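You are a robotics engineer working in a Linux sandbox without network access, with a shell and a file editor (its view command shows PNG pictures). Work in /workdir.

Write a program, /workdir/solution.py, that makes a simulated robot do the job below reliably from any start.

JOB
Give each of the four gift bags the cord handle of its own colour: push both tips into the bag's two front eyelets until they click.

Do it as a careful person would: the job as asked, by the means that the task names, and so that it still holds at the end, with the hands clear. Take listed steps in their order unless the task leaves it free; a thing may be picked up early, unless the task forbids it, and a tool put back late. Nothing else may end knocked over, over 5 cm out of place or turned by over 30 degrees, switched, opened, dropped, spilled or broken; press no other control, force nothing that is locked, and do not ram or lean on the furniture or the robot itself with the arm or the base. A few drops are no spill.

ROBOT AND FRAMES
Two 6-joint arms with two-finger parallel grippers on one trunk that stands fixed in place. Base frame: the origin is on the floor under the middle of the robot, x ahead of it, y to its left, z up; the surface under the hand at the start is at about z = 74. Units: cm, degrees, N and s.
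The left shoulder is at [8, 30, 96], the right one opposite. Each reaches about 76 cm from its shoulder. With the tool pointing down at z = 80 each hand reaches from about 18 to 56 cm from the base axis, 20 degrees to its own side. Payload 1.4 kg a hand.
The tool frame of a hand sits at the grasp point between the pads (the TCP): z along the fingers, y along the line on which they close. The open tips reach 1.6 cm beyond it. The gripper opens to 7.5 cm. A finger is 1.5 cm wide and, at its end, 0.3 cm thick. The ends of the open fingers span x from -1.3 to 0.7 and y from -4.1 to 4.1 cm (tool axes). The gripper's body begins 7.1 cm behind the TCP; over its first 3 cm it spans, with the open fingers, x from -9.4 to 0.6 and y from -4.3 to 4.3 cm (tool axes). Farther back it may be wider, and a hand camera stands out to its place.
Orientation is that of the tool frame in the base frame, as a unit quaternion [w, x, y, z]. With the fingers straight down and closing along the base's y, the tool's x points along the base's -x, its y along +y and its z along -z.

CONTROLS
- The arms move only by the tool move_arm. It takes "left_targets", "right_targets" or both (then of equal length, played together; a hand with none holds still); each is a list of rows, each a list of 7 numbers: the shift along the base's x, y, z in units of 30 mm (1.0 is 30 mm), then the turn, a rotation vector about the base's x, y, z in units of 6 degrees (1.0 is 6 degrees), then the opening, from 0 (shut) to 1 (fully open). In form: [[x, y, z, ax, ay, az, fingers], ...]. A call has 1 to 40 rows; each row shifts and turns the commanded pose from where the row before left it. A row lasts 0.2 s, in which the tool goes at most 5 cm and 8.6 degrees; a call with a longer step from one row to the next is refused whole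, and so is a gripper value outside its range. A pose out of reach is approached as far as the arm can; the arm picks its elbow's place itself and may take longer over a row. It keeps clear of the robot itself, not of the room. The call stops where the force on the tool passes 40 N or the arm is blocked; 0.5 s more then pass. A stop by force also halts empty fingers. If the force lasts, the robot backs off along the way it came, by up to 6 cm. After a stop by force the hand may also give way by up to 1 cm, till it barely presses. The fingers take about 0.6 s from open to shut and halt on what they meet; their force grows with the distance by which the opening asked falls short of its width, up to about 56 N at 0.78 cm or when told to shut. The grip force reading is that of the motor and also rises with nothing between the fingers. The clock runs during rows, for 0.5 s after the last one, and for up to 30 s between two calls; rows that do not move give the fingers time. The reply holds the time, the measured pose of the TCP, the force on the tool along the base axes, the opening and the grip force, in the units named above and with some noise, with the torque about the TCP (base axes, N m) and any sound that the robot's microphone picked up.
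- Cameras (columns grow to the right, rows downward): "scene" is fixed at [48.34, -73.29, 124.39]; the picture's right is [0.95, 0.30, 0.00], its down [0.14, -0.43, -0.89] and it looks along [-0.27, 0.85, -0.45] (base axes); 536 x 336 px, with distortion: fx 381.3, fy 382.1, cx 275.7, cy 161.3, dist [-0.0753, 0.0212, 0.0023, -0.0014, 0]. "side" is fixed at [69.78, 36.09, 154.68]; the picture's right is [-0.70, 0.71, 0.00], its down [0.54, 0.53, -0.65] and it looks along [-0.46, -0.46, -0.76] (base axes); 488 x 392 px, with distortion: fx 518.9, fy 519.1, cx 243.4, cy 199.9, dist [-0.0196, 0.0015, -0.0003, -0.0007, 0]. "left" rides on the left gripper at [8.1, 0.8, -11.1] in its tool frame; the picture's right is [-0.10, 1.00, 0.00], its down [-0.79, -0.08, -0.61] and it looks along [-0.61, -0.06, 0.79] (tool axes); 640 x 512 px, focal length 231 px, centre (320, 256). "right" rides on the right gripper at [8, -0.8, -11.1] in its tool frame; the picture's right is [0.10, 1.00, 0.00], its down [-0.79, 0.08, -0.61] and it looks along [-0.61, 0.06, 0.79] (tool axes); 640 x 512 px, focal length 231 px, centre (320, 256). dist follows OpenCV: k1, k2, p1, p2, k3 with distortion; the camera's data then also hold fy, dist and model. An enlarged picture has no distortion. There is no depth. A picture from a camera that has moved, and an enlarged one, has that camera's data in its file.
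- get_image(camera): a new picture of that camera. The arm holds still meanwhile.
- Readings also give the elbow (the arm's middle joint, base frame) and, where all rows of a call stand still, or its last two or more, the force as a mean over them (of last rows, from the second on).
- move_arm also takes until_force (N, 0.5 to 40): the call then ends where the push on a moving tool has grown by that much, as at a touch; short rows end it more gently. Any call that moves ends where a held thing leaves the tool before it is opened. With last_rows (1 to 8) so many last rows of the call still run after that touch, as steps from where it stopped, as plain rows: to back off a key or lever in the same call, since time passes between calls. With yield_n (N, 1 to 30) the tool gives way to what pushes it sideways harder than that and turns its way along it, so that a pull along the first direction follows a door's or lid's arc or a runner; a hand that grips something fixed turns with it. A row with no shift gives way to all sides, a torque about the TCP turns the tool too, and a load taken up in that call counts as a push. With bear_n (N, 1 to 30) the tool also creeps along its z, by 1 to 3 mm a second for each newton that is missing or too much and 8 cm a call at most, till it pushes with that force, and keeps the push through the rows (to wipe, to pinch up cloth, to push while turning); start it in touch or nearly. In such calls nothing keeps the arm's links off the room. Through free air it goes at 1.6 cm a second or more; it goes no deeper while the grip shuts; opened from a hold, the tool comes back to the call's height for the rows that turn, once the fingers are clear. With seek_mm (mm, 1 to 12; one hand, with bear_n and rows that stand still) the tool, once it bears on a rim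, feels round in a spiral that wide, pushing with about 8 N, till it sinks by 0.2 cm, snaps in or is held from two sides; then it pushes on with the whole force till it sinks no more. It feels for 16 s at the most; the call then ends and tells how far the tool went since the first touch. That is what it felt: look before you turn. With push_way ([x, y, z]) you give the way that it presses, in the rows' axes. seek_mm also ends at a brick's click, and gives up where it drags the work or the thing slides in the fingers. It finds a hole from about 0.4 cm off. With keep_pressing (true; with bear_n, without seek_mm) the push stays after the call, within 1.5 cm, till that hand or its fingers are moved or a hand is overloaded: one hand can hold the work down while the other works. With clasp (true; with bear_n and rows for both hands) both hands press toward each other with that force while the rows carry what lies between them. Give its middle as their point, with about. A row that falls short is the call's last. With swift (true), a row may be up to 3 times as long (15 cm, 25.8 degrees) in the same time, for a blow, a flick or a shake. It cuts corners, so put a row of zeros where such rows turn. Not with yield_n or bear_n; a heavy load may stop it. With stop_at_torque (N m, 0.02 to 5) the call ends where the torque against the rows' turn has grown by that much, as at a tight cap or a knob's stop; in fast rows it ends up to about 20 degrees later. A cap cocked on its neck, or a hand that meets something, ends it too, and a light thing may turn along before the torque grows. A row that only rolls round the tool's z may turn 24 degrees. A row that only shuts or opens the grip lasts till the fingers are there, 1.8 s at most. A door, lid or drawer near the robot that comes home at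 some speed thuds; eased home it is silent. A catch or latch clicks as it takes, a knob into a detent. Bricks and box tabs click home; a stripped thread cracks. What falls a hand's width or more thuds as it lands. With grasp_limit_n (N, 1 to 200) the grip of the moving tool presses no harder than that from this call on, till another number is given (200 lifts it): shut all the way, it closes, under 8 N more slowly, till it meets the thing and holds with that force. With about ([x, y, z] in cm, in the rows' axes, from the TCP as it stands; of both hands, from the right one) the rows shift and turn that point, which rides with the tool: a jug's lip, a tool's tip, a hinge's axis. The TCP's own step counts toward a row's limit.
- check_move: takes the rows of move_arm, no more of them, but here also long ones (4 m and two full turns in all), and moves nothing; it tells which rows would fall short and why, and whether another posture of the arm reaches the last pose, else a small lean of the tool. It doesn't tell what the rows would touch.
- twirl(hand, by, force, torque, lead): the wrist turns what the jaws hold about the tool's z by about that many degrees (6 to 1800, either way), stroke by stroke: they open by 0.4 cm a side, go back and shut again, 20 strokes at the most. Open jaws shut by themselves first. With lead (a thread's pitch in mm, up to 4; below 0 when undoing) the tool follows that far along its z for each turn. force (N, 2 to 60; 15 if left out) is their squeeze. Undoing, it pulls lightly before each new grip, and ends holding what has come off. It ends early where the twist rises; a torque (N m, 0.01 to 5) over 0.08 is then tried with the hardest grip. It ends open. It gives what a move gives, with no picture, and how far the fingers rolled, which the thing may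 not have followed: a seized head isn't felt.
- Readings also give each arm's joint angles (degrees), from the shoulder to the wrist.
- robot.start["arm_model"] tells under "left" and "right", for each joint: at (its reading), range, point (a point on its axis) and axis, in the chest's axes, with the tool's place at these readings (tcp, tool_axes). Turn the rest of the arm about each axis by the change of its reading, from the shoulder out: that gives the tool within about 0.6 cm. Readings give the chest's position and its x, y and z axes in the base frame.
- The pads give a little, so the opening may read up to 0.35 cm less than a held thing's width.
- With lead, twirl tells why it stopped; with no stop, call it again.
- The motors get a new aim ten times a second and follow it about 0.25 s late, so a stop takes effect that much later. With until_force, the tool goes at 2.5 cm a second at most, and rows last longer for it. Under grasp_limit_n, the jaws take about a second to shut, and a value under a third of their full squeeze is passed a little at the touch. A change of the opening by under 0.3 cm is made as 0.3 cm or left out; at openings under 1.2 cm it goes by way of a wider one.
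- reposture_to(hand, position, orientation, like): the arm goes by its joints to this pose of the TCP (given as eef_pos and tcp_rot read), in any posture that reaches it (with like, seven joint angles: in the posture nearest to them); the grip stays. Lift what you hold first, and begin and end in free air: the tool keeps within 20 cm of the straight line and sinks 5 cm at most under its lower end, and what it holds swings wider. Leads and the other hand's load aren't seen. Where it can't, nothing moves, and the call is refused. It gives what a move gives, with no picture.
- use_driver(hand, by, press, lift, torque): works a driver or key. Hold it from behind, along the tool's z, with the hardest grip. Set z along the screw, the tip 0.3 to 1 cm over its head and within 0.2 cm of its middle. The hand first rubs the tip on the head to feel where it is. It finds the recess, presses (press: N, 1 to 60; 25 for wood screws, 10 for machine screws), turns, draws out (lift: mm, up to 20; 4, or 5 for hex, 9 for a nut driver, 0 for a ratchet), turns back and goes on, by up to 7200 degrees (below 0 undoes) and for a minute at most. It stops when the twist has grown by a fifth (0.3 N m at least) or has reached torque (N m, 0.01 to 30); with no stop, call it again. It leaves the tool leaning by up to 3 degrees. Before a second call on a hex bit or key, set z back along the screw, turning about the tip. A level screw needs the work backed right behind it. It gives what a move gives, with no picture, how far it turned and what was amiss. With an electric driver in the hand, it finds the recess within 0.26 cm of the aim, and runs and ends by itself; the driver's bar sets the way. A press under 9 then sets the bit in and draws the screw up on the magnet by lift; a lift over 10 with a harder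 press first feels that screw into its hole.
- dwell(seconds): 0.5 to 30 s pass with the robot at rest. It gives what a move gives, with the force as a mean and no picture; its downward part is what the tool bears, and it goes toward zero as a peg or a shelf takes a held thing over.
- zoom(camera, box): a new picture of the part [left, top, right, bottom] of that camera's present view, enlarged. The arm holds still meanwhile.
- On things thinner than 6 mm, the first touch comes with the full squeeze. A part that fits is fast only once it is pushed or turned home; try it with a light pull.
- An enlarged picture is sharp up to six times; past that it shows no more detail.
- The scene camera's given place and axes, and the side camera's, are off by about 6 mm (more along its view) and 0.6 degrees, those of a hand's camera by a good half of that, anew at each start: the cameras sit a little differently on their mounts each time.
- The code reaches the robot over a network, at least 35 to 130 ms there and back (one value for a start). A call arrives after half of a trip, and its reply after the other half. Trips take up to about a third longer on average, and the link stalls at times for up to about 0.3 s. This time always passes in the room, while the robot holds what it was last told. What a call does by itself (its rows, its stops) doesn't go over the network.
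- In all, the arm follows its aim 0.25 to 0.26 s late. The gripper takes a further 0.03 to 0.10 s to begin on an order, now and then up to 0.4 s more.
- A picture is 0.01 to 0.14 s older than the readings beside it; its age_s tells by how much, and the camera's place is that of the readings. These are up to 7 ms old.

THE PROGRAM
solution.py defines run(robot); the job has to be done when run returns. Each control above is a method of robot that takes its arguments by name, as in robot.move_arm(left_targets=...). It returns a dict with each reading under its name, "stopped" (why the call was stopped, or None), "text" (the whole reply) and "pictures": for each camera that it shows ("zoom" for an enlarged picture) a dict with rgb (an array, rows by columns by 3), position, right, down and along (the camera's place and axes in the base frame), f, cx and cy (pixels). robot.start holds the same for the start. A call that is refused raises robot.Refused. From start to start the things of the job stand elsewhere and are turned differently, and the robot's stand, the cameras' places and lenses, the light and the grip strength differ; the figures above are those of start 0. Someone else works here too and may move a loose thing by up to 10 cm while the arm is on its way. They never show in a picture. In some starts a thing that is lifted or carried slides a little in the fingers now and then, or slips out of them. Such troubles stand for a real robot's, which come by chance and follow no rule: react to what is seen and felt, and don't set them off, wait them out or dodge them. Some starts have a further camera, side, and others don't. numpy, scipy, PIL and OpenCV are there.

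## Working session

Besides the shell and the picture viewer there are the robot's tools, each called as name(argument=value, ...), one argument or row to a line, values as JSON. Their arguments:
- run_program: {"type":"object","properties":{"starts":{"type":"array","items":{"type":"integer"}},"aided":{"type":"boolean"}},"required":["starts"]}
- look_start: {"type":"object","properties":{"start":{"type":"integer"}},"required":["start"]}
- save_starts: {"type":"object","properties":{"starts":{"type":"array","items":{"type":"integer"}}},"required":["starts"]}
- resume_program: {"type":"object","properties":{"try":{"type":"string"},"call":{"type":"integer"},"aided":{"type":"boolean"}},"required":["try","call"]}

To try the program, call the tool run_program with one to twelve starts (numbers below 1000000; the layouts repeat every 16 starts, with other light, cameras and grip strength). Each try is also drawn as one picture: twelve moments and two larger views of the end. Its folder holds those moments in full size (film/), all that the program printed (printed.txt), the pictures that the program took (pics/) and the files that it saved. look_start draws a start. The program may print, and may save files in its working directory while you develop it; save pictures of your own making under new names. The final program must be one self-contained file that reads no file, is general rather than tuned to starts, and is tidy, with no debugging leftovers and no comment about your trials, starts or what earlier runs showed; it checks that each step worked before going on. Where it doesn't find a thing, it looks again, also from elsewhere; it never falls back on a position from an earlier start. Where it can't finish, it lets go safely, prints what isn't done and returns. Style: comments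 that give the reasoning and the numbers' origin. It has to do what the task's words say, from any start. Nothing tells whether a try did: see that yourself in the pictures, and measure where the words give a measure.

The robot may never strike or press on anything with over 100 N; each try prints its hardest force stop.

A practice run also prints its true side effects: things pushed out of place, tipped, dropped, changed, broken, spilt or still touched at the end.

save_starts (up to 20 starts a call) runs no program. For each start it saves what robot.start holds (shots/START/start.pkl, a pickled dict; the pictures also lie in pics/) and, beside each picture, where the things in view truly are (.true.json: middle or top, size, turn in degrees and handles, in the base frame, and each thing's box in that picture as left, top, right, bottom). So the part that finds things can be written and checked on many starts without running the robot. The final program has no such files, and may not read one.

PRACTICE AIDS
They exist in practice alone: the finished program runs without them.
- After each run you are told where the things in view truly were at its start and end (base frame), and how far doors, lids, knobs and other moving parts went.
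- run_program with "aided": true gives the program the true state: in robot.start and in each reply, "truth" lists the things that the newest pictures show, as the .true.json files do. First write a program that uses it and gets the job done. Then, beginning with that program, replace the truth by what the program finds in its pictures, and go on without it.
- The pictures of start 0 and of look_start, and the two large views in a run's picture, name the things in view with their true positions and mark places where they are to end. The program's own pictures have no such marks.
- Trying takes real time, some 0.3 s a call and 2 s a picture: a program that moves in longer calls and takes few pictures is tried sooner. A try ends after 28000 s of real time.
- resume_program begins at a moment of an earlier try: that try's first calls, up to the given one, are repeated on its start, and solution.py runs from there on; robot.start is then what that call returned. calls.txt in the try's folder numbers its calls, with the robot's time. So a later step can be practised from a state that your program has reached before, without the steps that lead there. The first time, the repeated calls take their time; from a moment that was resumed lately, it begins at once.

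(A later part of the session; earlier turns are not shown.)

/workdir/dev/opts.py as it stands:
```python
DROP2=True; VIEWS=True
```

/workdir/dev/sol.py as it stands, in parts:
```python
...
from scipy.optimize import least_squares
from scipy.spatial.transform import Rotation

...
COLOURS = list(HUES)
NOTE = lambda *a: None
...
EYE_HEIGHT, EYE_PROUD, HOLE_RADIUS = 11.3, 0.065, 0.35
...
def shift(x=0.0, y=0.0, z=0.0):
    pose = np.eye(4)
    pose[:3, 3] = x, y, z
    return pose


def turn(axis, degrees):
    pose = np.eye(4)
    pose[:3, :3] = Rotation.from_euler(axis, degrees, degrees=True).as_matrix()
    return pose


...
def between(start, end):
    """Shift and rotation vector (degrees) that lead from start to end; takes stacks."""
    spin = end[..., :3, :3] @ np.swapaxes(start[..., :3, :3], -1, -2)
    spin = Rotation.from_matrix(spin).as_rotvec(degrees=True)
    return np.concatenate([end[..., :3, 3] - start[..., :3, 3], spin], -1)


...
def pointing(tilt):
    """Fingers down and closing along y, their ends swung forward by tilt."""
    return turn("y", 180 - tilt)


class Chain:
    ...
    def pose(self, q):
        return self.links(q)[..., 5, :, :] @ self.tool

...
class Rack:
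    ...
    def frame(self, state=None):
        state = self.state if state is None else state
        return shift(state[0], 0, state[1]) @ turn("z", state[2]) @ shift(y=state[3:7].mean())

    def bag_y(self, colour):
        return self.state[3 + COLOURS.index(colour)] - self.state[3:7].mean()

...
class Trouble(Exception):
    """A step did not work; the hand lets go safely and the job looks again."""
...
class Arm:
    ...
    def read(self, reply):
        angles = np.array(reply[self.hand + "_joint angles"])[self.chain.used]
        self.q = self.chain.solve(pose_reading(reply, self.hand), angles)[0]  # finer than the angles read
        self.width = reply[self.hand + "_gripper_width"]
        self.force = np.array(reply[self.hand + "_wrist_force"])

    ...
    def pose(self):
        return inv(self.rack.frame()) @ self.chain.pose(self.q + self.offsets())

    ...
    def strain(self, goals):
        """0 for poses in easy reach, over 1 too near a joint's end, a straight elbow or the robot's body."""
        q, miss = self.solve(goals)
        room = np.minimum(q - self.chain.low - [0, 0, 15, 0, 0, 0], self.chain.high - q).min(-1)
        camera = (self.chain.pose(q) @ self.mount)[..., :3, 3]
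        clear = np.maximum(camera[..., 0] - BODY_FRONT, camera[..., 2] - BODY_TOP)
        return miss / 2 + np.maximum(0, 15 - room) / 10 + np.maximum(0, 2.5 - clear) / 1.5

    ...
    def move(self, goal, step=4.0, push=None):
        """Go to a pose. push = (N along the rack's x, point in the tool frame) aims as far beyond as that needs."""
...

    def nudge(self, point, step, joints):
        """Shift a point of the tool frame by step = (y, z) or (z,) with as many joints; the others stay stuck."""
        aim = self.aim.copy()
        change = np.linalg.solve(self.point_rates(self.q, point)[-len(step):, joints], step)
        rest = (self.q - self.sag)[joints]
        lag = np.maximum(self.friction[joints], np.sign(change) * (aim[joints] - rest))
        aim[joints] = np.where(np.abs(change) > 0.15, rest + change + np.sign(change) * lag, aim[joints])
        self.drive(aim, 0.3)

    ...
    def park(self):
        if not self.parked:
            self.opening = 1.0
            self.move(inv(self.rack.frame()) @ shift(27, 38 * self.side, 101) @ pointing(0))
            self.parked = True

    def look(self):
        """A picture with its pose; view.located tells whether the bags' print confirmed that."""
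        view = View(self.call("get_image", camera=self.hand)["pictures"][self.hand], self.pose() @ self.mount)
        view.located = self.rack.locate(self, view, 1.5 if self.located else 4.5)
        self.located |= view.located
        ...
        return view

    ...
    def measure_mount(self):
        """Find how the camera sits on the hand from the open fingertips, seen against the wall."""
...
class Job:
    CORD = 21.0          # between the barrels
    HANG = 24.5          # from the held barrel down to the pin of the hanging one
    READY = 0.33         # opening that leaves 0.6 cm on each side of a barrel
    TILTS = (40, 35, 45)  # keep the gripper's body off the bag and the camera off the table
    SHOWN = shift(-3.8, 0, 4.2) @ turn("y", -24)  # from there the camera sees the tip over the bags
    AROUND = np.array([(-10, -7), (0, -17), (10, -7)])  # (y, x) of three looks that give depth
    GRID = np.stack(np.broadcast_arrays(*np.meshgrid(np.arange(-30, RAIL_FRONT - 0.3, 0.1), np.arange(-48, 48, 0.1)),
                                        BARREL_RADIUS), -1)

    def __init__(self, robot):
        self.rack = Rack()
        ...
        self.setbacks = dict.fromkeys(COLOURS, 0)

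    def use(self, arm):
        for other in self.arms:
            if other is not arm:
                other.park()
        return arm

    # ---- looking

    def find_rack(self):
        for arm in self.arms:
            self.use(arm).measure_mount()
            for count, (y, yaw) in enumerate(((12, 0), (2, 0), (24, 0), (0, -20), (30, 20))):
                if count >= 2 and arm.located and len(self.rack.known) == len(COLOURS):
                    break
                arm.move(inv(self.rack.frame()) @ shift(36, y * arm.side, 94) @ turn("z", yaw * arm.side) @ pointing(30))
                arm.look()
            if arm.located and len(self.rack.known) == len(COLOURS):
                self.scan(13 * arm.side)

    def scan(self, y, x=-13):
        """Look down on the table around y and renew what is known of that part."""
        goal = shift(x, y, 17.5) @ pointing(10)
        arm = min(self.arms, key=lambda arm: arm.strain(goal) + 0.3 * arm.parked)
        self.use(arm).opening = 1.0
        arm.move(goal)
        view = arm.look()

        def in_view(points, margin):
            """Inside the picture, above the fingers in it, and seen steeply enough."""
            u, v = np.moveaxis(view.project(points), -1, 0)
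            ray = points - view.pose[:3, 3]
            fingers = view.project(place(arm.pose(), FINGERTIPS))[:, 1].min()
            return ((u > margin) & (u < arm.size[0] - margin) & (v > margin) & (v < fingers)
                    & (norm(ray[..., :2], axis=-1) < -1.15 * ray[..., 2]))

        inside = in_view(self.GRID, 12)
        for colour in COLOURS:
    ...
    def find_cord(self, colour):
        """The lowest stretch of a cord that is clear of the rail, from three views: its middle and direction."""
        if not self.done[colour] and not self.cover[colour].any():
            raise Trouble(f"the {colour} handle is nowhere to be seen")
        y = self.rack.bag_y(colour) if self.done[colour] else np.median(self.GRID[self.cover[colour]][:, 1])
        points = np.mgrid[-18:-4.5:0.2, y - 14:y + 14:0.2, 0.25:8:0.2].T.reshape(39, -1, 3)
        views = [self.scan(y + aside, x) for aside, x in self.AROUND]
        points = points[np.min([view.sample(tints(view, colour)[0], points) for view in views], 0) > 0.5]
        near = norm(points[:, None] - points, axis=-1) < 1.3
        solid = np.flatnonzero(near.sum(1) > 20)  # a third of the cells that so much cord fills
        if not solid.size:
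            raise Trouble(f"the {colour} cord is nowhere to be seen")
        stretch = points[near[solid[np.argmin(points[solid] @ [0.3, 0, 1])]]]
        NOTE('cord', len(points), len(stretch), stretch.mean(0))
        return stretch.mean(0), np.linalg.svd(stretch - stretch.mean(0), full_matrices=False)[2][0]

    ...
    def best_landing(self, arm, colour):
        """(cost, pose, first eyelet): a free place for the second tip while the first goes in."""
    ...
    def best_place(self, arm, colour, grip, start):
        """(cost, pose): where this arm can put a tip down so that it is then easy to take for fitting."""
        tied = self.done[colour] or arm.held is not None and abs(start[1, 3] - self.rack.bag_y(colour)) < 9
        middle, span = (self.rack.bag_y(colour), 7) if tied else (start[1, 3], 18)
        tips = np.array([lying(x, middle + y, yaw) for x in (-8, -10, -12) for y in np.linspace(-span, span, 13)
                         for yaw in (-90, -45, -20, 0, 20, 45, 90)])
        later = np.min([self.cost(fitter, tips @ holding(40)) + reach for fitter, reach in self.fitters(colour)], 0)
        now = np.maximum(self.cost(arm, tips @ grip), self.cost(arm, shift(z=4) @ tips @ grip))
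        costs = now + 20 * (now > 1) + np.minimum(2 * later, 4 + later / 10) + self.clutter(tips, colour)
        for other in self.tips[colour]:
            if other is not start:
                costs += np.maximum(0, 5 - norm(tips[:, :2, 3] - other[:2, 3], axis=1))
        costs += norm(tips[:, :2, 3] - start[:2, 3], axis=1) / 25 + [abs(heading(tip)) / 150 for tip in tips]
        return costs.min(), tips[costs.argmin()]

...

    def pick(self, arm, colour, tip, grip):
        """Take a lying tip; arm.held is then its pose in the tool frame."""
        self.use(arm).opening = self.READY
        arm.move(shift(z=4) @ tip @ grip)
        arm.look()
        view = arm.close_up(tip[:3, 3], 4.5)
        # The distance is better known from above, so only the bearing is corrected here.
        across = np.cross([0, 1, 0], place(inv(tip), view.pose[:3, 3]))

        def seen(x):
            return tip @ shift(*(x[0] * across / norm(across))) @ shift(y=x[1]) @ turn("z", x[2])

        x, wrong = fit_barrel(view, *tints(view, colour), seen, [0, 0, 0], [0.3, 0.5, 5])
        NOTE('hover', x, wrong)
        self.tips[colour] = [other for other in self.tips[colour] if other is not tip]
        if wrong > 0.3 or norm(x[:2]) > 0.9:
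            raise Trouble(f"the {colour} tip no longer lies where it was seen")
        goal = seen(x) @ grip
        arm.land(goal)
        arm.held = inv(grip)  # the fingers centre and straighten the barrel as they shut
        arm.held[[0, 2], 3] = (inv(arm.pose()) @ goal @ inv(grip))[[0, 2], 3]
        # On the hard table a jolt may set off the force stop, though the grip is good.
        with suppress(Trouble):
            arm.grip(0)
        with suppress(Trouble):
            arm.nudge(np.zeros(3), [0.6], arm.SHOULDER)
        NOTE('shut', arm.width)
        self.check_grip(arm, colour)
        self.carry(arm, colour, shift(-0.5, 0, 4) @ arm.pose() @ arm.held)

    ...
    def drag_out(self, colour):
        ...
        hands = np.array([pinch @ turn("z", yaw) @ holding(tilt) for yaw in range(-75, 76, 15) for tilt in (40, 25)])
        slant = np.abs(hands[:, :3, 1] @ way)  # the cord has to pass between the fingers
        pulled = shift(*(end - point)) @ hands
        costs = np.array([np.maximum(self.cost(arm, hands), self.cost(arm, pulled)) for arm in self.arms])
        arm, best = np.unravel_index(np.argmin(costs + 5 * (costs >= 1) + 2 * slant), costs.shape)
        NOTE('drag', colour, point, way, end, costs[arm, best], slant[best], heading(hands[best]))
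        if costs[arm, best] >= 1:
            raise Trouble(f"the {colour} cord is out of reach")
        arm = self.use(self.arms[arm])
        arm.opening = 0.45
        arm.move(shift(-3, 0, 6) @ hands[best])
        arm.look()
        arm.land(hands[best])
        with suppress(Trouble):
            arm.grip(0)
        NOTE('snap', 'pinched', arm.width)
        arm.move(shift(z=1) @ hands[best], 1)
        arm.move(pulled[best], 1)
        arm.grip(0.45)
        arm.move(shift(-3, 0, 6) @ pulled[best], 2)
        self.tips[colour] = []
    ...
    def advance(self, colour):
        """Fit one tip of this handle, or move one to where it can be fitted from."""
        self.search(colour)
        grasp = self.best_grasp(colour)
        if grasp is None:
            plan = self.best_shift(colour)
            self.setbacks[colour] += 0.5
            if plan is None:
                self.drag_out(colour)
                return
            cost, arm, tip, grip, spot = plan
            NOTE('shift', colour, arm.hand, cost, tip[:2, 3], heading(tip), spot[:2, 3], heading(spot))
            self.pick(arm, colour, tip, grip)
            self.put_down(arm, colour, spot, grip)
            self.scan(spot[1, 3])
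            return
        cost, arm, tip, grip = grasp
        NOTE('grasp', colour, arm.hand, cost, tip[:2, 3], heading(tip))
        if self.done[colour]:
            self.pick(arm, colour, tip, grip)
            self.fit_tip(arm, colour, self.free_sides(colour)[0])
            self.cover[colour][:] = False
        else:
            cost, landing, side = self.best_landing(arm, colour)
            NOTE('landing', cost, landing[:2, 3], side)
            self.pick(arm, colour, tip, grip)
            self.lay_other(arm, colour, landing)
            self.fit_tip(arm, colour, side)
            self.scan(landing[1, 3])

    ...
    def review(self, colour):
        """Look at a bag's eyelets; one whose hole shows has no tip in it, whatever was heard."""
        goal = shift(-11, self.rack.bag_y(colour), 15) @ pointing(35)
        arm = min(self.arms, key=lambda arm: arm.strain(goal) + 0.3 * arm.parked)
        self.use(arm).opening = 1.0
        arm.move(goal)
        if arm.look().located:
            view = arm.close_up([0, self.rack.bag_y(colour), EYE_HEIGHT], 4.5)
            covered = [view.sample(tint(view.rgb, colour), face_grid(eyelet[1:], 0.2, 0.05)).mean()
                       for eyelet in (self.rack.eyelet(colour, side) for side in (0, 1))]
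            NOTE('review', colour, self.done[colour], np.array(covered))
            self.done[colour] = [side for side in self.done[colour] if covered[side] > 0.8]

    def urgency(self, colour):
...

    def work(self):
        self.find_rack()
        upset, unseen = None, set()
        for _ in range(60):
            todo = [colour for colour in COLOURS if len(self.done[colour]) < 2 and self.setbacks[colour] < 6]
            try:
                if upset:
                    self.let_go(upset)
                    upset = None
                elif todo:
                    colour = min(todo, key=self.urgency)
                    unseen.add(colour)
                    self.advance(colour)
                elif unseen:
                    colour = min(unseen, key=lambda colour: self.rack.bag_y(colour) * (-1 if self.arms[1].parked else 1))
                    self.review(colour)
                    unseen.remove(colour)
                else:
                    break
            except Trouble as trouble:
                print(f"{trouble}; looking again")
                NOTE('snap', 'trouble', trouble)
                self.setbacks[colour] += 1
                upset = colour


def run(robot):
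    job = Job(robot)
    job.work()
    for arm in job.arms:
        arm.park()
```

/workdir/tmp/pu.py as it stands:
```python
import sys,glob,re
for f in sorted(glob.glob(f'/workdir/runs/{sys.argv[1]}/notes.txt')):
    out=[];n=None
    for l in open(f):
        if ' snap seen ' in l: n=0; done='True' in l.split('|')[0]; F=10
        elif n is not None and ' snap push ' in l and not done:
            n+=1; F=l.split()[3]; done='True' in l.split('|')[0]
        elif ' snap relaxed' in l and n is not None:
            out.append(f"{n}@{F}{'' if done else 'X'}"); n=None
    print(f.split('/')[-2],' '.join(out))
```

```bash
cd /workdir; cp dev/sol.py tmp/sol_024.py; python3 - <<'EOF'
import re
s=open('dev/sol.py').read()
def rep(a,b,n=1):
    global s
    assert s.count(a)==n,(a,s.count(a))
    s=s.replace(a,b)
rep("from scipy.spatial.transform import Rotation","from scipy.spatial import KDTree\nfrom scipy.spatial.transform import Rotation")
rep('''        self.force = np.array(reply[self.hand + "_wrist_force"])''','''        self.force = np.array(reply[self.hand + "_wrist_force"])  # DEV''')
rep('''    def nudge(self, point, step, joints):''','''    def travel(self, goal):
        """Go to a pose with an empty hand. A longer way leads over the fitted tips, as cords hang from them."""
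        if norm(between(self.pose(), goal)[:2]) > 10:
            for end in (self.pose(), goal):
                rise = EYE_HEIGHT + 4.5 - end[2, 3]
                above = shift(-rise / 3, 0, rise) @ end
                if rise > 2 and self.strain(above) < 1:
                    self.move(above)
        self.move(goal)

    def nudge(self, point, step, joints):''')
rep("            self.move(inv(self.rack.frame()) @ shift(27, 38 * self.side, 101) @ pointing(0))","            self.travel(inv(self.rack.frame()) @ shift(27, 38 * self.side, 101) @ pointing(0))")
rep("    CORD = 21.0          # between the barrels\n    HANG = 24.5          # from the held barrel down to the pin of the hanging one\n    READY = 0.33         # opening",
    "    HANG = 24.5           # from the held barrel down to the pin of the hanging one: 21 cm of cord and a tip\n    READY = 0.33          # opening")
rep('''    # ---- looking

    def find_rack(self):
        for arm in self.arms:
            self.use(arm).measure_mount()
            for count, (y, yaw) in enumerate(((12, 0), (2, 0), (24, 0), (0, -20), (30, 20))):
                if count >= 2 and arm.located and len(self.rack.known) == len(COLOURS):
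                    break
                arm.move(inv(self.rack.frame()) @ shift(36, y * arm.side, 94) @ turn("z", yaw * arm.side) @ pointing(30))
                arm.look()
            if arm.located and len(self.rack.known) == len(COLOURS):
                self.scan(13 * arm.side)

    def scan(self, y, x=-13):
        """Look down on the table around y and renew what is known of that part."""
        goal = shift(x, y, 17.5) @ pointing(10)
        arm = min(self.arms, key=lambda arm: arm.strain(goal) + 0.3 * arm.parked)
        self.use(arm).opening = 1.0
        arm.move(goal)
        view = arm.look()
''','''    # ---- looking

    def look_from(self, goal):
        """Take a picture from this pose with the arm that gets there best: (arm, view)."""
        arm = self.use(min(self.arms, key=lambda arm: arm.strain(goal) + 0.3 * arm.parked))
        arm.opening = 1.0
        arm.travel(goal)
        return arm, arm.look()

    def find_rack(self, arm):
        """Let this arm's camera see the bags from two places, or from more until it has found all four."""
        self.use(arm).measure_mount()
        for count, (y, yaw) in enumerate(((12, 0), (2, 0), (24, 0), (0, -20), (30, 20))):
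            arm.move(inv(self.rack.frame()) @ shift(36, y * arm.side, 94) @ turn("z", yaw * arm.side) @ pointing(30))
            arm.look()
            if count and arm.located and len(self.rack.known) == len(COLOURS):
                self.scan(13 * arm.side)
                return

    def scan(self, y, x=-13):
        """Look down on the table around y and renew what is known of that part."""
        arm, view = self.look_from(shift(x, y, 17.5) @ pointing(10))
''')
rep('''        points = np.mgrid[-18:-4.5:0.2, y - 14:y + 14:0.2, 0.25:8:0.2].T.reshape(39, -1, 3)
''','''        points = np.array([layer.reshape(-1, 3) for layer in np.mgrid[-18:-4.5:0.2, y - 14:y + 14:0.2, 0.25:8:0.2].T])
''')
rep('''        near = norm(points[:, None] - points, axis=-1) < 1.3
        solid = np.flatnonzero(near.sum(1) > 20)  # a third of the cells that so much cord fills
        if not solid.size:
            raise Trouble(f"the {colour} cord is nowhere to be seen")
        stretch = points[near[solid[np.argmin(points[solid] @ [0.3, 0, 1])]]]
''','''        # 2.6 cm of cord fill some 60 cells; a third of that tells it from stray ones.
        solid = points[KDTree(points).query_ball_point(points, 1.3, return_length=True) > 20]
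        if not solid.size:
            raise Trouble(f"the {colour} cord is nowhere to be seen")
        stretch = points[norm(points - solid[np.argmin(solid @ [0.3, 0, 1])], axis=1) < 1.3]
''')
rep('''        tied = self.done[colour] or arm.held is not None and abs(start[1, 3] - self.rack.bag_y(colour)) < 9
        middle, span = (self.rack.bag_y(colour), 7) if tied else (start[1, 3], 18)
''','''        middle, span = (self.rack.bag_y(colour), 7) if self.done[colour] else (start[1, 3], 18)
''')
rep('''    def pick(self, arm, colour, tip, grip):
        """Take a lying tip; arm.held is then its pose in the tool frame."""
        self.use(arm).opening = self.READY
        arm.move(shift(z=4) @ tip @ grip)
        arm.look()
''','''    def hover(self, arm, goal, opening):
        """Bring the hand over something that it is to take, and find out where it truly is."""
        self.use(arm).opening = opening
        arm.travel(goal)
        if norm(between(arm.pose(), goal)[:3]) > 3:  # friction leaves it short by under 2 cm
            raise Trouble(f"something holds the {arm.hand} hand back")
        arm.look()

    def pick(self, arm, colour, tip, grip):
        """Take a lying tip; arm.held is then its pose in the tool frame."""
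        self.hover(arm, shift(z=4) @ tip @ grip, self.READY)
''')
rep('''        arm = self.use(self.arms[arm])
        arm.opening = 0.45
        arm.move(shift(-3, 0, 6) @ hands[best])
        arm.look()
''','''        arm = self.arms[arm]
        self.hover(arm, shift(-3, 0, 6) @ hands[best], 0.45)
''')
rep('''        goal = shift(-11, self.rack.bag_y(colour), 15) @ pointing(35)
        arm = min(self.arms, key=lambda arm: arm.strain(goal) + 0.3 * arm.parked)
        self.use(arm).opening = 1.0
        arm.move(goal)
        if arm.look().located:
''','''        arm, view = self.look_from(shift(-11, self.rack.bag_y(colour), 15) @ pointing(35))
        if view.located:
''')
rep('''            self.done[colour] = [side for side in self.done[colour] if covered[side] > 0.8]
''','''            fitted = [side for side in self.done[colour] if covered[side] > 0.8]  # a cord covers less
            self.setbacks[colour] += len(self.done[colour]) - len(fitted)
            self.done[colour] = fitted
''')
i=s.index("    def work(self):")
s=s[:i]+'''    def work(self):
        """Advance the handles until each is fitted and has been looked at, or has used up its setbacks."""
        for arm in self.arms:
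            any(attempt(self.find_rack, arm) for _ in range(3))
        unseen = set()
        while True:
            todo = [colour for colour in COLOURS
                    if colour in self.rack.known and len(self.done[colour]) < 2 and self.setbacks[colour] < 12]
            if todo:
                step, colour = self.advance, min(todo, key=self.urgency)
                unseen.add(colour)
            elif unseen:  # first on the side of the arm that is out
                step, colour = self.review, (max if self.arms[1].parked else min)(unseen, key=self.rack.bag_y)
                unseen.remove(colour)
            else:
                return
            if not attempt(step, colour):
                self.setbacks[colour] += 1
                any(attempt(self.let_go, colour) for _ in range(3))


def attempt(step, *arguments):
    """Carry out a step and tell whether it worked."""
    try:
        step(*arguments)
    except Trouble as trouble:
        print(f"Setback: {trouble}.")
        NOTE('snap', 'trouble', trouble)
        return False
    return True


def run(robot):
    job = Job(robot)
    job.work()
    for arm in job.arms:
        any(attempt(arm.park) for _ in range(3))
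    missing = [f"{2 - len(sides)} of the {colour} handle's tips" for colour, sides in job.done.items() if len(sides) < 2]
    print(f"Not fitted: {', '.join(missing)}." if missing else "All four handles are fitted.")
'''
rep("            cost, arm, tip, grip, spot = plan\n            NOTE('shift', colour, arm.hand, cost,","            _, arm, tip, grip, spot = plan\n            NOTE('shift', colour, arm.hand, plan[0],")
rep("        cost, arm, tip, grip = grasp\n        NOTE('grasp', colour, arm.hand, cost,","        _, arm, tip, grip = grasp\n        NOTE('grasp', colour, arm.hand, grasp[0],")
rep("            cost, landing, side = self.best_landing(arm, colour)\n            NOTE('landing', cost, ","            _, landing, side = self.best_landing(arm, colour)\n            NOTE('landing', _, ")
open('dev/sol.py','w').write(s)
EOF
python3 -c "
import numpy as np
from scipy.spatial import KDTree
p=np.zeros((0,3)); print(p[KDTree(p).query_ball_point(p,1.3,return_length=True)>20].size)
y=3.3
print(np.array([layer.reshape(-1, 3) for layer in np.mgrid[-18:-4.5:0.2, y - 14:y + 14:0.2, 0.25:8:0.2].T]).shape)
"; cd dev; python3 -c "import sol"; python3 -m pyflakes sol.py 2>&1 | head; cd ..; 
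python3 - <<'EOF'
# how far short of the hover does the arm normally stop?
import glob,re,numpy as np
E=[]
for f in sorted(glob.glob('/workdir/runs/02*/notes.txt'))+sorted(glob.glob('/workdir/runs/019*/notes.txt')):
    L=[l for l in open(f) if ' marks ' not in l]
    for a,b in zip(L,L[1:]):
        if ' hover ' in b and ' move ' in a:
            v=np.array(re.findall(r'\[(.*?)\]',a)[1].split(),float); E.append((np.linalg.norm(v[:3]),f.split('/')[-2],a.split()[0]))
E.sort(reverse=True); print(len(E),E[:10])
EOF
```

```text
0
(39, 9520, 3)
python3.13: No module named pyflakes
227 [(np.float64(5.338623418073239), '024_start21', '347'), (np.float64(2.435405510382203), '021_start12', '261'), (np.float64(2.4333926933398975), '021_start15', '604'), (np.float64(2.341644721130855), '021_start11', '59'), (np.float64(2.041494550568284), '021_start10', '115'), (np.float64(2.03278134584121), '023_start18', '177'), (np.float64(2.007012705490426), '021_start13', '240'), (np.float64(2.0044450603595996), '021_start13', '56'), (np.float64(1.9628805363546709), '022_start27', '68'), (np.float64(1.8884120313109636), '021_start10', '176')]
```

```bash
cd /workdir; python3 - <<'EOF'
s=open('dev/sol.py').read()
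def rep(a,b,n=1):
    global s
    assert s.count(a)==n,(a,s.count(a))
    s=s.replace(a,b)
rep("> 3:  # friction leaves it short by under 2 cm","> 3.5:  # friction alone leaves it up to 2.5 cm short")
rep("any(attempt(self.find_rack, arm) for _ in range(3))","attempt(self.find_rack, arm, tries=3)")
rep("any(attempt(self.let_go, colour) for _ in range(3))","attempt(self.let_go, colour, tries=3)")
rep("any(attempt(arm.park) for _ in range(3))","attempt(arm.park, tries=3)")
rep('''def attempt(step, *arguments):
    """Carry out a step and tell whether it worked."""
    try:
        step(*arguments)
    except Trouble as trouble:
        print(f"Setback: {trouble}.")
        NOTE('snap', 'trouble', trouble)
        return False
    return True
''','''def attempt(step, *arguments, tries=1):
    """Carry out a step and tell whether it worked within that many tries."""
    for _ in range(tries):
        try:
            step(*arguments)
            return True
        except Trouble as trouble:
            print(f"Setback: {trouble}.")
            NOTE('snap', 'trouble', trouble)
    return False
''')
open('dev/sol.py','w').write(s)
EOF
echo "VIEWS=False" > dev/opts.py; cd dev; python3 -c "import sol"
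```

```text
(no output)
```

run_program(
  starts=[100004,250009,371211,512013,640006,777708],
  aided=false,
)

```text
start 100004: the program ran to its end; ended at 486 s after 313 calls; force stops 0; side effects: none; picture: runs/025_start100004/film.png
truly, at the start (base frame, cm): red cord handle middle [32.4, -3.3, 74.3]; red handle tip middle [38.0, 0.8, 74.6], turned -74.0 degrees; red handle tip middle [39.3, -4.0, 74.6], turned -74.0 degrees; yellow cord handle middle [41.1, 24.5, 74.3]; yellow handle tip middle [47.9, 23.3, 74.6], turned -120.0 degrees; yellow handle tip middle [45.4, 19.0, 74.6], turned -120.0 degrees; blue cord handle middle [35.9, -18.4, 74.3]; blue handle tip middle [42.8, -17.9, 74.6], turned -107.0 degrees; blue handle tip middle [41.3, -22.7, 74.6], turned -107.0 degrees; green cord handle middle [41.5, 2.2, 74.3]; green handle tip middle [46.3, 2.4, 74.6], turned -80.0 degrees; green handle tip middle [47.2, -2.5, 74.6], turned -80.0 degrees; feed plate middle [52.5, 36.5, 75.3], turned 0.0 degrees; bridge middle [44.5, 44.2, 74.6], turned -90.0 degrees
truly, at the end (base frame, cm): red cord handle middle [47.9, 20.0, 81.2]; red handle tip middle [51.3, 17.4, 85.3], turned 90.0 degrees; red handle tip middle [51.3, 22.4, 85.3], turned -90.0 degrees; yellow cord handle middle [47.9, 7.1, 81.2]; yellow handle tip middle [51.3, 9.8, 85.3], turned 88.0 degrees; yellow handle tip middle [51.3, 4.8, 85.3], turned -90.0 degrees; blue cord handle middle [48.0, -5.6, 81.2]; blue handle tip middle [51.3, -2.8, 85.3], turned 90.0 degrees; blue handle tip middle [51.2, -7.8, 85.3], turned -90.0 degrees; green cord handle middle [48.1, -18.4, 81.2]; green handle tip middle [51.3, -20.4, 85.3], turned -90.0 degrees; green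 handle tip middle [51.3, -15.4, 85.2], turned 91.0 degrees; feed plate middle [52.5, 36.5, 75.3], turned 0.0 degrees; side cheek middle [60.0, 45.0, 78.1], turned -90.0 degrees
All four handles are fitted.
done {'red': [1, 0], 'yellow': [0, 1], 'green': [0, 1], 'blue': [0, 1]} clock 486.1

start 250009: the program ran to its end; ended at 495 s after 315 calls; force stops 0; side effects: none; picture: runs/025_start250009/film.png
truly, at the start (base frame, cm): red cord handle middle [38.3, -10.3, 74.3]; red handle tip middle [43.4, -5.6, 74.6], turned -69.0 degrees; red handle tip middle [45.2, -10.3, 74.6], turned -69.0 degrees; yellow cord handle middle [29.9, 19.2, 73.6]; yellow handle tip middle [36.3, 21.0, 74.6], turned -95.0 degrees; yellow handle tip middle [35.9, 16.2, 74.6], turned -95.0 degrees; blue cord handle middle [29.3, -14.2, 73.0]; blue handle tip middle [33.4, -10.4, 74.6], turned -80.0 degrees; blue handle tip middle [36.5, -15.5, 74.6], turned -84.0 degrees; green cord handle middle [37.6, 11.6, 74.3]; green handle tip middle [44.5, 12.0, 74.6], turned -108.0 degrees; green handle tip middle [42.9, 7.2, 74.6], turned -108.0 degrees; feed plate middle [52.5, 36.5, 75.3], turned 0.0 degrees; bridge middle [44.5, 44.2, 74.6], turned -90.0 degrees
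truly, at the end (base frame, cm): red cord handle middle [48.0, 20.1, 81.2]; red handle tip middle [51.3, 22.4, 85.3], turned -90.0 degrees; red handle tip middle [51.3, 17.4, 85.3], turned -92.0 degrees; yellow cord handle middle [47.9, 7.4, 81.3]; yellow handle tip middle [51.3, 4.8, 85.3], turned 90.0 degrees; yellow handle tip middle [51.3, 9.8, 85.3], turned -89.0 degrees; blue cord handle middle [48.0, -5.6, 81.2]; blue handle tip middle [51.3, -2.8, 85.3], turned 89.0 degrees; blue handle tip middle [51.3, -7.8, 85.3], turned -90.0 degrees; green cord handle middle [48.0, -17.7, 81.2]; green handle tip middle [51.3, -20.4, 85.3], turned 90.0 degrees; green handle tip middle [51.3, -15.4, 85.3], turned -90.0 degrees; bridge middle [44.5, 44.2, 74.6], turned -90.0 degrees; bridge middle [44.5, 49.8, 74.6], turned -90.0 degrees; bearing block middle [42.3, 56.8, 75.3], turned -90.0 degrees; feed plate middle [52.5, 36.5, 75.3], turned 0.0 degrees
All four handles are fitted.
done {'red': [1, 0], 'yellow': [1, 0], 'green': [1, 0], 'blue': [0, 1]} clock 495.4

start 371211: the program ran to its end; ended at 522 s after 328 calls; force stops 1, the hardest at 40 N; side effects: none; picture: runs/025_start371211/film.png
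truly, at the start (base frame, cm): red cord handle middle [35.3, -3.8, 74.3]; red handle tip middle [40.7, 0.5, 74.6], turned -72.0 degrees; red handle tip middle [42.2, -4.2, 74.6], turned -72.0 degrees; yellow cord handle middle [30.6, 9.1, 74.0]; yellow handle tip middle [36.7, 12.1, 74.6], turned -86.0 degrees; yellow handle tip middle [37.1, 7.1, 74.6], turned -86.0 degrees; blue cord handle middle [35.6, -16.5, 74.3]; blue handle tip middle [42.5, -17.5, 74.6], turned -119.0 degrees; blue handle tip middle [40.0, -21.9, 74.6], turned -119.0 degrees; green cord handle middle [37.8, 8.5, 74.3]; green handle tip middle [42.9, 13.3, 74.6], turned -76.0 degrees; green handle tip middle [44.1, 8.5, 74.6], turned -76.0 degrees
truly, at the end (base frame, cm): red cord handle middle [47.9, 19.8, 81.2]; red handle tip middle [51.3, 17.4, 85.3], turned -90.0 degrees; red handle tip middle [51.3, 22.4, 85.3], turned 90.0 degrees; yellow cord handle middle [47.9, 7.4, 81.2]; yellow handle tip middle [51.3, 4.8, 85.3], turned 90.0 degrees; yellow handle tip middle [51.3, 9.8, 85.3], turned -92.0 degrees; blue cord handle middle [47.9, -5.4, 81.3]; blue handle tip middle [51.3, -7.8, 85.3], turned -90.0 degrees; blue handle tip middle [51.3, -2.8, 85.3], turned 90.0 degrees; green cord handle middle [48.0, -18.4, 81.4]; green handle tip middle [51.3, -15.4, 85.3], turned 91.0 degrees; green handle tip middle [51.2, -20.4, 85.3], turned -90.0 degrees; bridge middle [44.5, 44.2, 74.6], turned -90.0 degrees; feed plate middle [52.5, 36.5, 75.3], turned 0.0 degrees; side cheek middle [60.0, 45.0, 78.1], turned -90.0 degrees
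All four handles are fitted.
done {'red': [0, 1], 'yellow': [1, 0], 'green': [0, 1], 'blue': [0, 1]} clock 522.4

start 512013: the program ran to its end; ended at 512 s after 326 calls; force stops 0; side effects: none; picture: runs/025_start512013/film.png
truly, at the start (base frame, cm): red cord handle middle [37.0, -2.6, 74.3]; red handle tip middle [42.8, 1.1, 74.6], turned -79.0 degrees; red handle tip middle [43.8, -3.8, 74.6], turned -79.0 degrees; yellow cord handle middle [32.3, 10.8, 74.3]; yellow handle tip middle [38.7, 13.4, 74.6], turned -89.0 degrees; yellow handle tip middle [38.8, 8.4, 74.6], turned -89.0 degrees; blue cord handle middle [37.7, -19.8, 74.3]; blue handle tip middle [44.6, -20.3, 74.6], turned -116.0 degrees; blue handle tip middle [42.5, -24.8, 74.6], turned -116.0 degrees; green cord handle middle [39.8, 4.8, 74.3]; green handle tip middle [44.5, 9.8, 74.6], turned -65.0 degrees; green handle tip middle [46.7, 5.3, 74.6], turned -65.0 degrees
truly, at the end (base frame, cm): red cord handle middle [47.9, 19.7, 81.1]; red handle tip middle [51.3, 17.4, 85.3], turned -90.0 degrees; red handle tip middle [51.3, 22.4, 85.2], turned 89.0 degrees; yellow cord handle middle [48.1, 6.9, 81.1]; yellow handle tip middle [51.3, 9.8, 85.3], turned 95.0 degrees; yellow handle tip middle [51.3, 4.8, 85.3], turned -90.0 degrees; blue cord handle middle [47.9, -5.2, 81.3]; blue handle tip middle [51.2, -7.8, 85.3], turned 90.0 degrees; blue handle tip middle [51.3, -2.8, 85.3], turned -90.0 degrees; green cord handle middle [48.0, -18.1, 81.1]; green handle tip middle [51.3, -15.4, 85.3], turned 92.0 degrees; green handle tip middle [51.3, -20.4, 85.2], turned -90.0 degrees; bridge middle [44.5, 44.2, 74.6], turned -90.0 degrees; bridge middle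 [44.5, 49.8, 74.6], turned -90.0 degrees; bearing block middle [42.3, 56.8, 75.3], turned -90.0 degrees; feed plate middle [52.5, 36.5, 75.3], turned 0.0 degrees
All four handles are fitted.
done {'red': [0, 1], 'yellow': [0, 1], 'green': [0, 1], 'blue': [1, 0]} clock 511.6

start 640006: the program ran to its end; ended at 523 s after 341 calls; force stops 1, the hardest at 40 N; side effects: none; picture: runs/025_start640006/film.png
truly, at the start (base frame, cm): red cord handle middle [31.4, 2.2, 74.3]; red handle tip middle [38.0, 4.1, 74.6], turned -95.0 degrees; red handle tip middle [37.6, -0.9, 74.6], turned -95.0 degrees; yellow cord handle middle [24.9, 23.2, 73.6]; yellow handle tip middle [30.6, 26.6, 74.6], turned -82.0 degrees; yellow handle tip middle [31.3, 21.7, 74.6], turned -82.0 degrees; blue cord handle middle [27.9, -16.3, 74.3]; blue handle tip middle [33.1, -11.8, 74.6], turned -71.0 degrees; blue handle tip middle [34.8, -16.5, 74.6], turned -71.0 degrees; green cord handle middle [36.0, 13.8, 74.3]; green handle tip middle [42.9, 13.5, 74.6], turned -114.0 degrees; green handle tip middle [40.9, 8.9, 74.6], turned -114.0 degrees; feed plate middle [47.5, 41.5, 75.3], turned 0.0 degrees; bridge middle [39.5, 49.2, 74.6], turned -90.0 degrees
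truly, at the end (base frame, cm): red cord handle middle [43.1, 25.0, 81.2]; red handle tip middle [46.3, 27.3, 85.3], turned -87.0 degrees; red handle tip middle [46.3, 22.4, 85.3], turned 98.0 degrees; yellow cord handle middle [42.9, 12.6, 81.2]; yellow handle tip middle [46.3, 14.8, 85.3], turned -90.0 degrees; yellow handle tip middle [46.2, 9.8, 85.3], turned 94.0 degrees; blue cord handle middle [43.0, -0.6, 81.2]; blue handle tip middle [46.3, 2.2, 85.3], turned 93.0 degrees; blue handle tip middle [46.3, -2.8, 85.3], turned -90.0 degrees; green cord handle middle [43.0, -13.2, 81.2]; green handle tip middle [46.3, -10.4, 85.3], turned 90.0 degrees; green handle tip middle [46.3, -15.4, 85.3], turned -90.0 degrees; bridge middle [39.5, 49.2, 74.6], turned -90.0 degrees; feed plate middle [47.5, 41.5, 75.3], turned 0.0 degrees; bridge middle [39.5, 54.8, 74.6], turned -90.0 degrees; bearing block middle [37.3, 61.8, 75.3], turned -90.0 degrees
All four handles are fitted.
done {'red': [1, 0], 'yellow': [1, 0], 'green': [0, 1], 'blue': [0, 1]} clock 522.9

start 777708: the program ran to its end; ended at 457 s after 301 calls; force stops 0; side effects: none; picture: runs/025_start777708/film.png
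truly, at the start (base frame, cm): red cord handle middle [32.3, 3.4, 74.3]; red handle tip middle [39.2, 3.2, 74.6], turned -112.0 degrees; red handle tip middle [37.3, -1.4, 74.6], turned -112.0 degrees; yellow cord handle middle [34.7, 25.6, 74.3]; yellow handle tip middle [39.0, 31.0, 74.6], turned -60.0 degrees; yellow handle tip middle [41.5, 26.7, 74.6], turned -60.0 degrees; blue cord handle middle [27.6, -10.2, 74.3]; blue handle tip middle [33.5, -6.6, 74.6], turned -80.0 degrees; blue handle tip middle [34.4, -11.5, 74.6], turned -80.0 degrees; green cord handle middle [28.5, 13.1, 74.3]; green handle tip middle [33.4, 17.9, 74.6], turned -67.0 degrees; green handle tip middle [35.4, 13.3, 74.6], turned -67.0 degrees; feed plate middle [47.5, 46.5, 75.3], turned 0.0 degrees; bridge middle [39.5, 54.2, 74.6], turned -90.0 degrees
truly, at the end (base frame, cm): red cord handle middle [43.0, 29.6, 81.2]; red handle tip middle [46.3, 32.4, 85.3], turned 89.0 degrees; red handle tip middle [46.3, 27.4, 85.3], turned -90.0 degrees; yellow cord handle middle [42.8, 17.5, 81.3]; yellow handle tip middle [46.2, 14.8, 85.3], turned 90.0 degrees; yellow handle tip middle [46.3, 19.8, 85.3], turned -91.0 degrees; blue cord handle middle [42.9, 4.9, 81.1]; blue handle tip middle [46.3, 2.2, 85.2], turned 90.0 degrees; blue handle tip middle [46.3, 7.2, 85.3], turned -90.0 degrees; green cord handle middle [43.0, -7.8, 81.2]; green handle tip middle [46.3, -10.4, 85.3], turned 90.0 degrees; green handle tip middle [46.3, -5.4, 85.3], turned -90.0 degrees; bridge middle [39.5, 54.2, 74.6], turned -90.0 degrees; feed plate middle [47.5, 46.5, 75.3], turned 0.0 degrees; bridge middle [39.5, 59.8, 74.6], turned -90.0 degrees; side cheek middle [55.0, 55.0, 78.1], turned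 -90.0 degrees
All four handles are fitted.
done {'red': [0, 1], 'yellow': [1, 0], 'green': [1, 0], 'blue': [1, 0]} clock 457.2
```

View /workdir/runs/025_start640006/film.png

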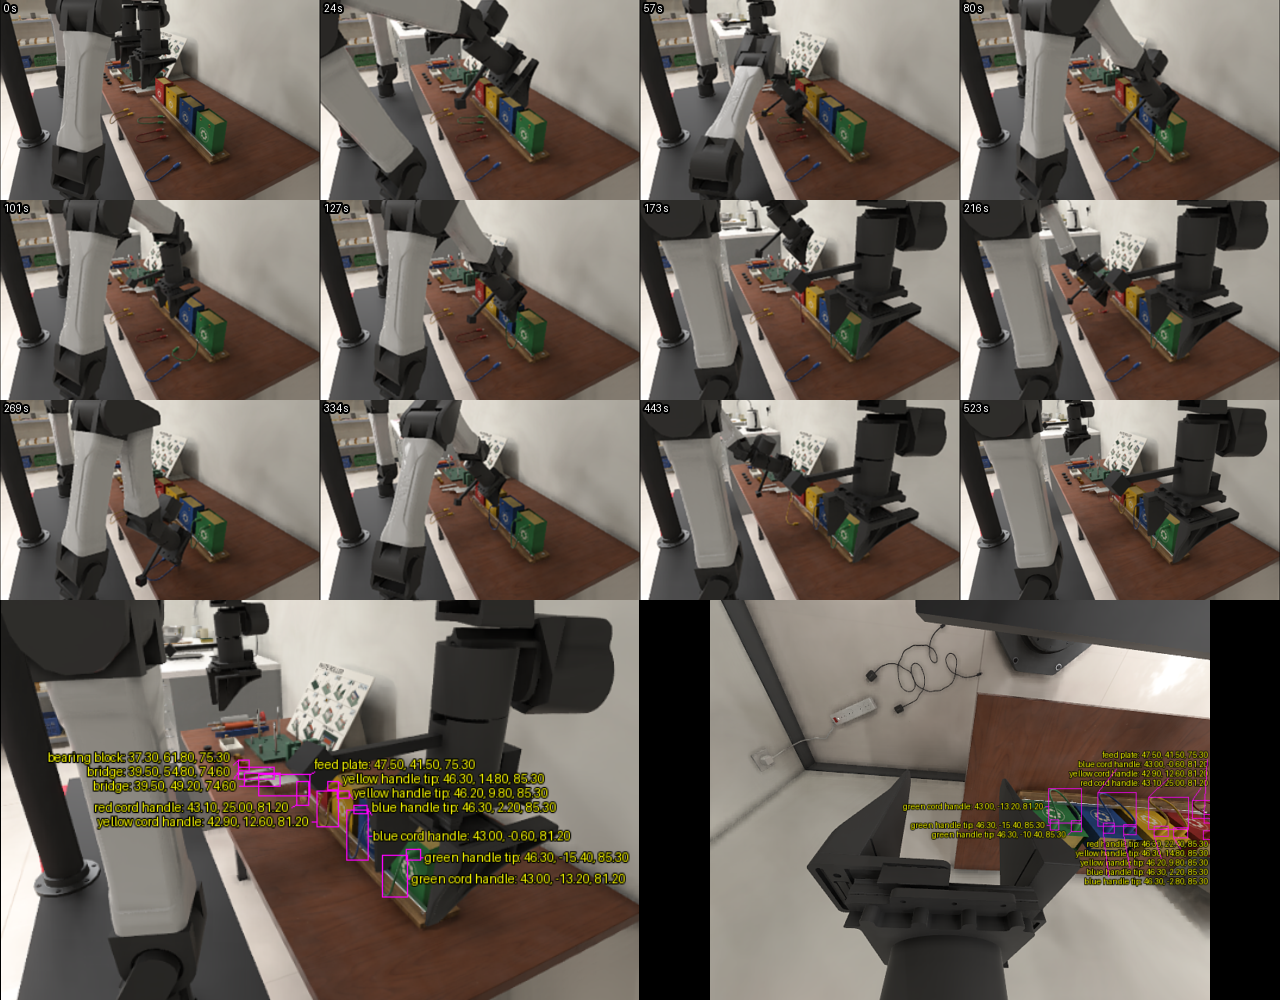

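```bash
cd /workdir; for d in runs/025_*; do echo == $d; grep -E ">>|trouble|shift|drag" $d/notes.txt | grep -v "heard: snap'\] None" | cut -c1-230; grep -E " held " $d/notes.txt | cut -c1-90; done; python3 tmp/pu.py '025_*' | tail -20
```

```text
== runs/025_start100004
47 held [-0.09  0.02  0.02  0.    0.07 -1.  ] 0.65 0.7
78 held [-0.08  0.01 -0.03  0.   -0.14 -0.75] 0.61 0.75
114 held [-0.04 -0.02 -0.05 -0.   -0.51  0.25] 0.65 0.57
144 held [ 0.15 -0.02 -0.01 -0.   -0.37  0.25] 0.62 0.55
175 held [-0.18 -0.02  0.03 -0.   -0.1   0.25] 0.7 0.7
204 held [-0.1  -0.02 -0.03  0.   -0.    0.  ] 0.68 0.62
242 held [-0.12 -0.01  0.02 -0.    0.11  0.25] 0.67 0.68
274 held [-0.13 -0.01 -0.03 -0.   -0.14  0.25] 0.64 0.64
== runs/025_start250009
51 held [-0.24  0.02  0.03  0.   -0.42 -0.25] 0.72 0.71
84 held [-0.09  0.02 -0.05  0.   -0.39 -0.5 ] 0.7 0.71
115 held [-0.47  0.02  0.16  0.   -0.32  0.  ] 0.73 0.64
150 held [-0.05  0.03 -0.11  0.   -0.21 -0.25] 0.71 0.62
181 held [-0.09 -0.02  0.03  0.    0.21  0.  ] 0.73 0.7
212 held [-0.06 -0.01 -0.04  0.   -0.45 -0.5 ] 0.74 0.67
244 held [-0.29 -0.02  0.14 -0.    1.02 -0.25] 0.73 0.7
274 held [-0.04 -0.02 -0.05 -0.   -0.17  0.25] 0.66 0.65
== runs/025_start371211
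78 >> ['stopped in row 2 (left hand): the force on the tool passed its limit at 40 N (the readings are from after the stop); the commanded pose is now the measured one'] stopped in row 2 (left hand): the force on the tool passed i
204 shift green left 0.01 [ -7.92 -15.26] -85.84 [ -8.   -15.39] 0.0
49 held [-0.11 -0.02  0.   -0.   -0.5   0.25] 0.7 0.7
82 held [-0.06 -0.02  0.06  0.   -0.04  0.5 ] 0.7 0.72
116 held [-0.17 -0.02  0.07  0.    0.52  0.25] 0.69 0.72
151 held [-0.12 -0.02 -0.03 -0.    0.09  0.5 ] 0.68 0.7
183 held [-0.07  0.01  0.    0.   -0.25 -0.25] 0.69 0.71
238 held [ 0.1   0.02  0.05 -0.    0.1  -0.5 ] 0.69 0.7
269 held [-0.04 -0.02 -0.02  0.    0.06  0.5 ] 0.69 0.65
300 held [-0.02 -0.02 -0.05 -0.    0.19  0.5 ] 0.69 0.65
== runs/025_start512013
268 shift yellow left 1.36 [-9.16 10.28] 154.48 [-10.     9.79] 90.0
49 held [-0.03  0.02  0.    0.   -0.35 -0.25] 0.63 0.66
87 held [ 0.04  0.02 -0.05  0.   -0.36 -0.5 ] 0.69 0.67
117 held [-0.24  0.01  0.04 -0.    0.36 -0.25] 0.68 0.65
149 held [-0.07  0.01  0.06  0.    0.15 -0.25] 0.67 0.66
185 held [-0.04 -0.02  0.09 -0.   -0.44  0.75] 0.68 0.69
214 held [-0.15 -0.01 -0.03 -0.   -0.21  0.75] 0.7 0.72
247 held [ 0.01 -0.02  0.05  0.    0.24  0.5 ] 0.69 0.6
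295 held [ 0.16 -0.03 -0.04 -0.01 -2.76  0.25] 0.6 0.61
== runs/025_start640006
177 >> ['stopped in row 2 (right hand): the force on the tool passed its limit at 40 N (the readings are from after the stop); the commanded pose is now the measured one'] stopped in row 2 (right hand): the force on the tool passe
232 shift yellow left 0.74 [-15.98  15.5 ] 11.15 [-12.   15.5] 20.0
251 shift yellow left 1.09 [-16.83  20.32] 7.01 [-12.    20.32] 45.0
50 held [-0.11  0.02 -0.01 -0.   -0.59 -0.5 ] 0.69 0.7
85 held [ 0.01  0.02  0.08  0.    0.11 -0.25] 0.71 0.7
119 held [-0.08 -0.01  0.03  0.    0.25  0.  ] 0.72 0.72
154 held [-0.09 -0.01  0.04 -0.   -0.04 -0.25] 0.75 0.71
185 held [ 0.07  0.02  0.03 -0.    0.36 -0.5 ] 0.7 0.62
217 held [-0.16  0.02  0.02  0.   -0.14 -0.25] 0.72 0.63
283 held [ 0.33 -0.02 -0.06 -0.   -0.21  0.5 ] 0.64 0.58
313 held [ 0.09 -0.01  0.04  0.    0.19 -0.25] 0.72 0.62
== runs/025_start777708
46 held [-0.08  0.01 -0.02 -0.    0.36 -0.5 ] 0.69 0.6
78 held [-0.06  0.01  0.05  0.   -0.06 -0.25] 0.68 0.65
110 held [-0.16 -0.02  0.09  0.    0.36  0.5 ] 0.74 0.71
142 held [-0.01 -0.02  0.08  0.    0.9   0.25] 0.69 0.69
175 held [-0.01 -0.02  0.28  0.    0.25  0.75] 0.66 0.57
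208 held [-0.15 -0.02  0.17  0.    0.93  0.  ] 0.73 0.68
240 held [-0.28 -0.01  0.02 -0.   -0.06  0.5 ] 0.67 0.73
269 held [-0.16 -0.01 -0.01  0.    0.42  0.25] 0.66 0.63
025_start100004 0@10 3@14 1@12 1@12 1@12 1@12 5@16 3@14
025_start250009 2@12 0@10 3@14 1@12 3@14 2@12 3@14 5@16
025_start371211 2@12 4@14 1@12 2@12 3@14 1@12 1@12 1@12
025_start512013 1@12 1@12 1@12 4@14 0@10 0@10 5@16 1@12
025_start640006 3@14 3@14 2@12 1@12 2@12 2@12 2@12 2@12
025_start777708 1@12 1@12 1@12 2@12 3@14 2@12 1@12 3@14
```

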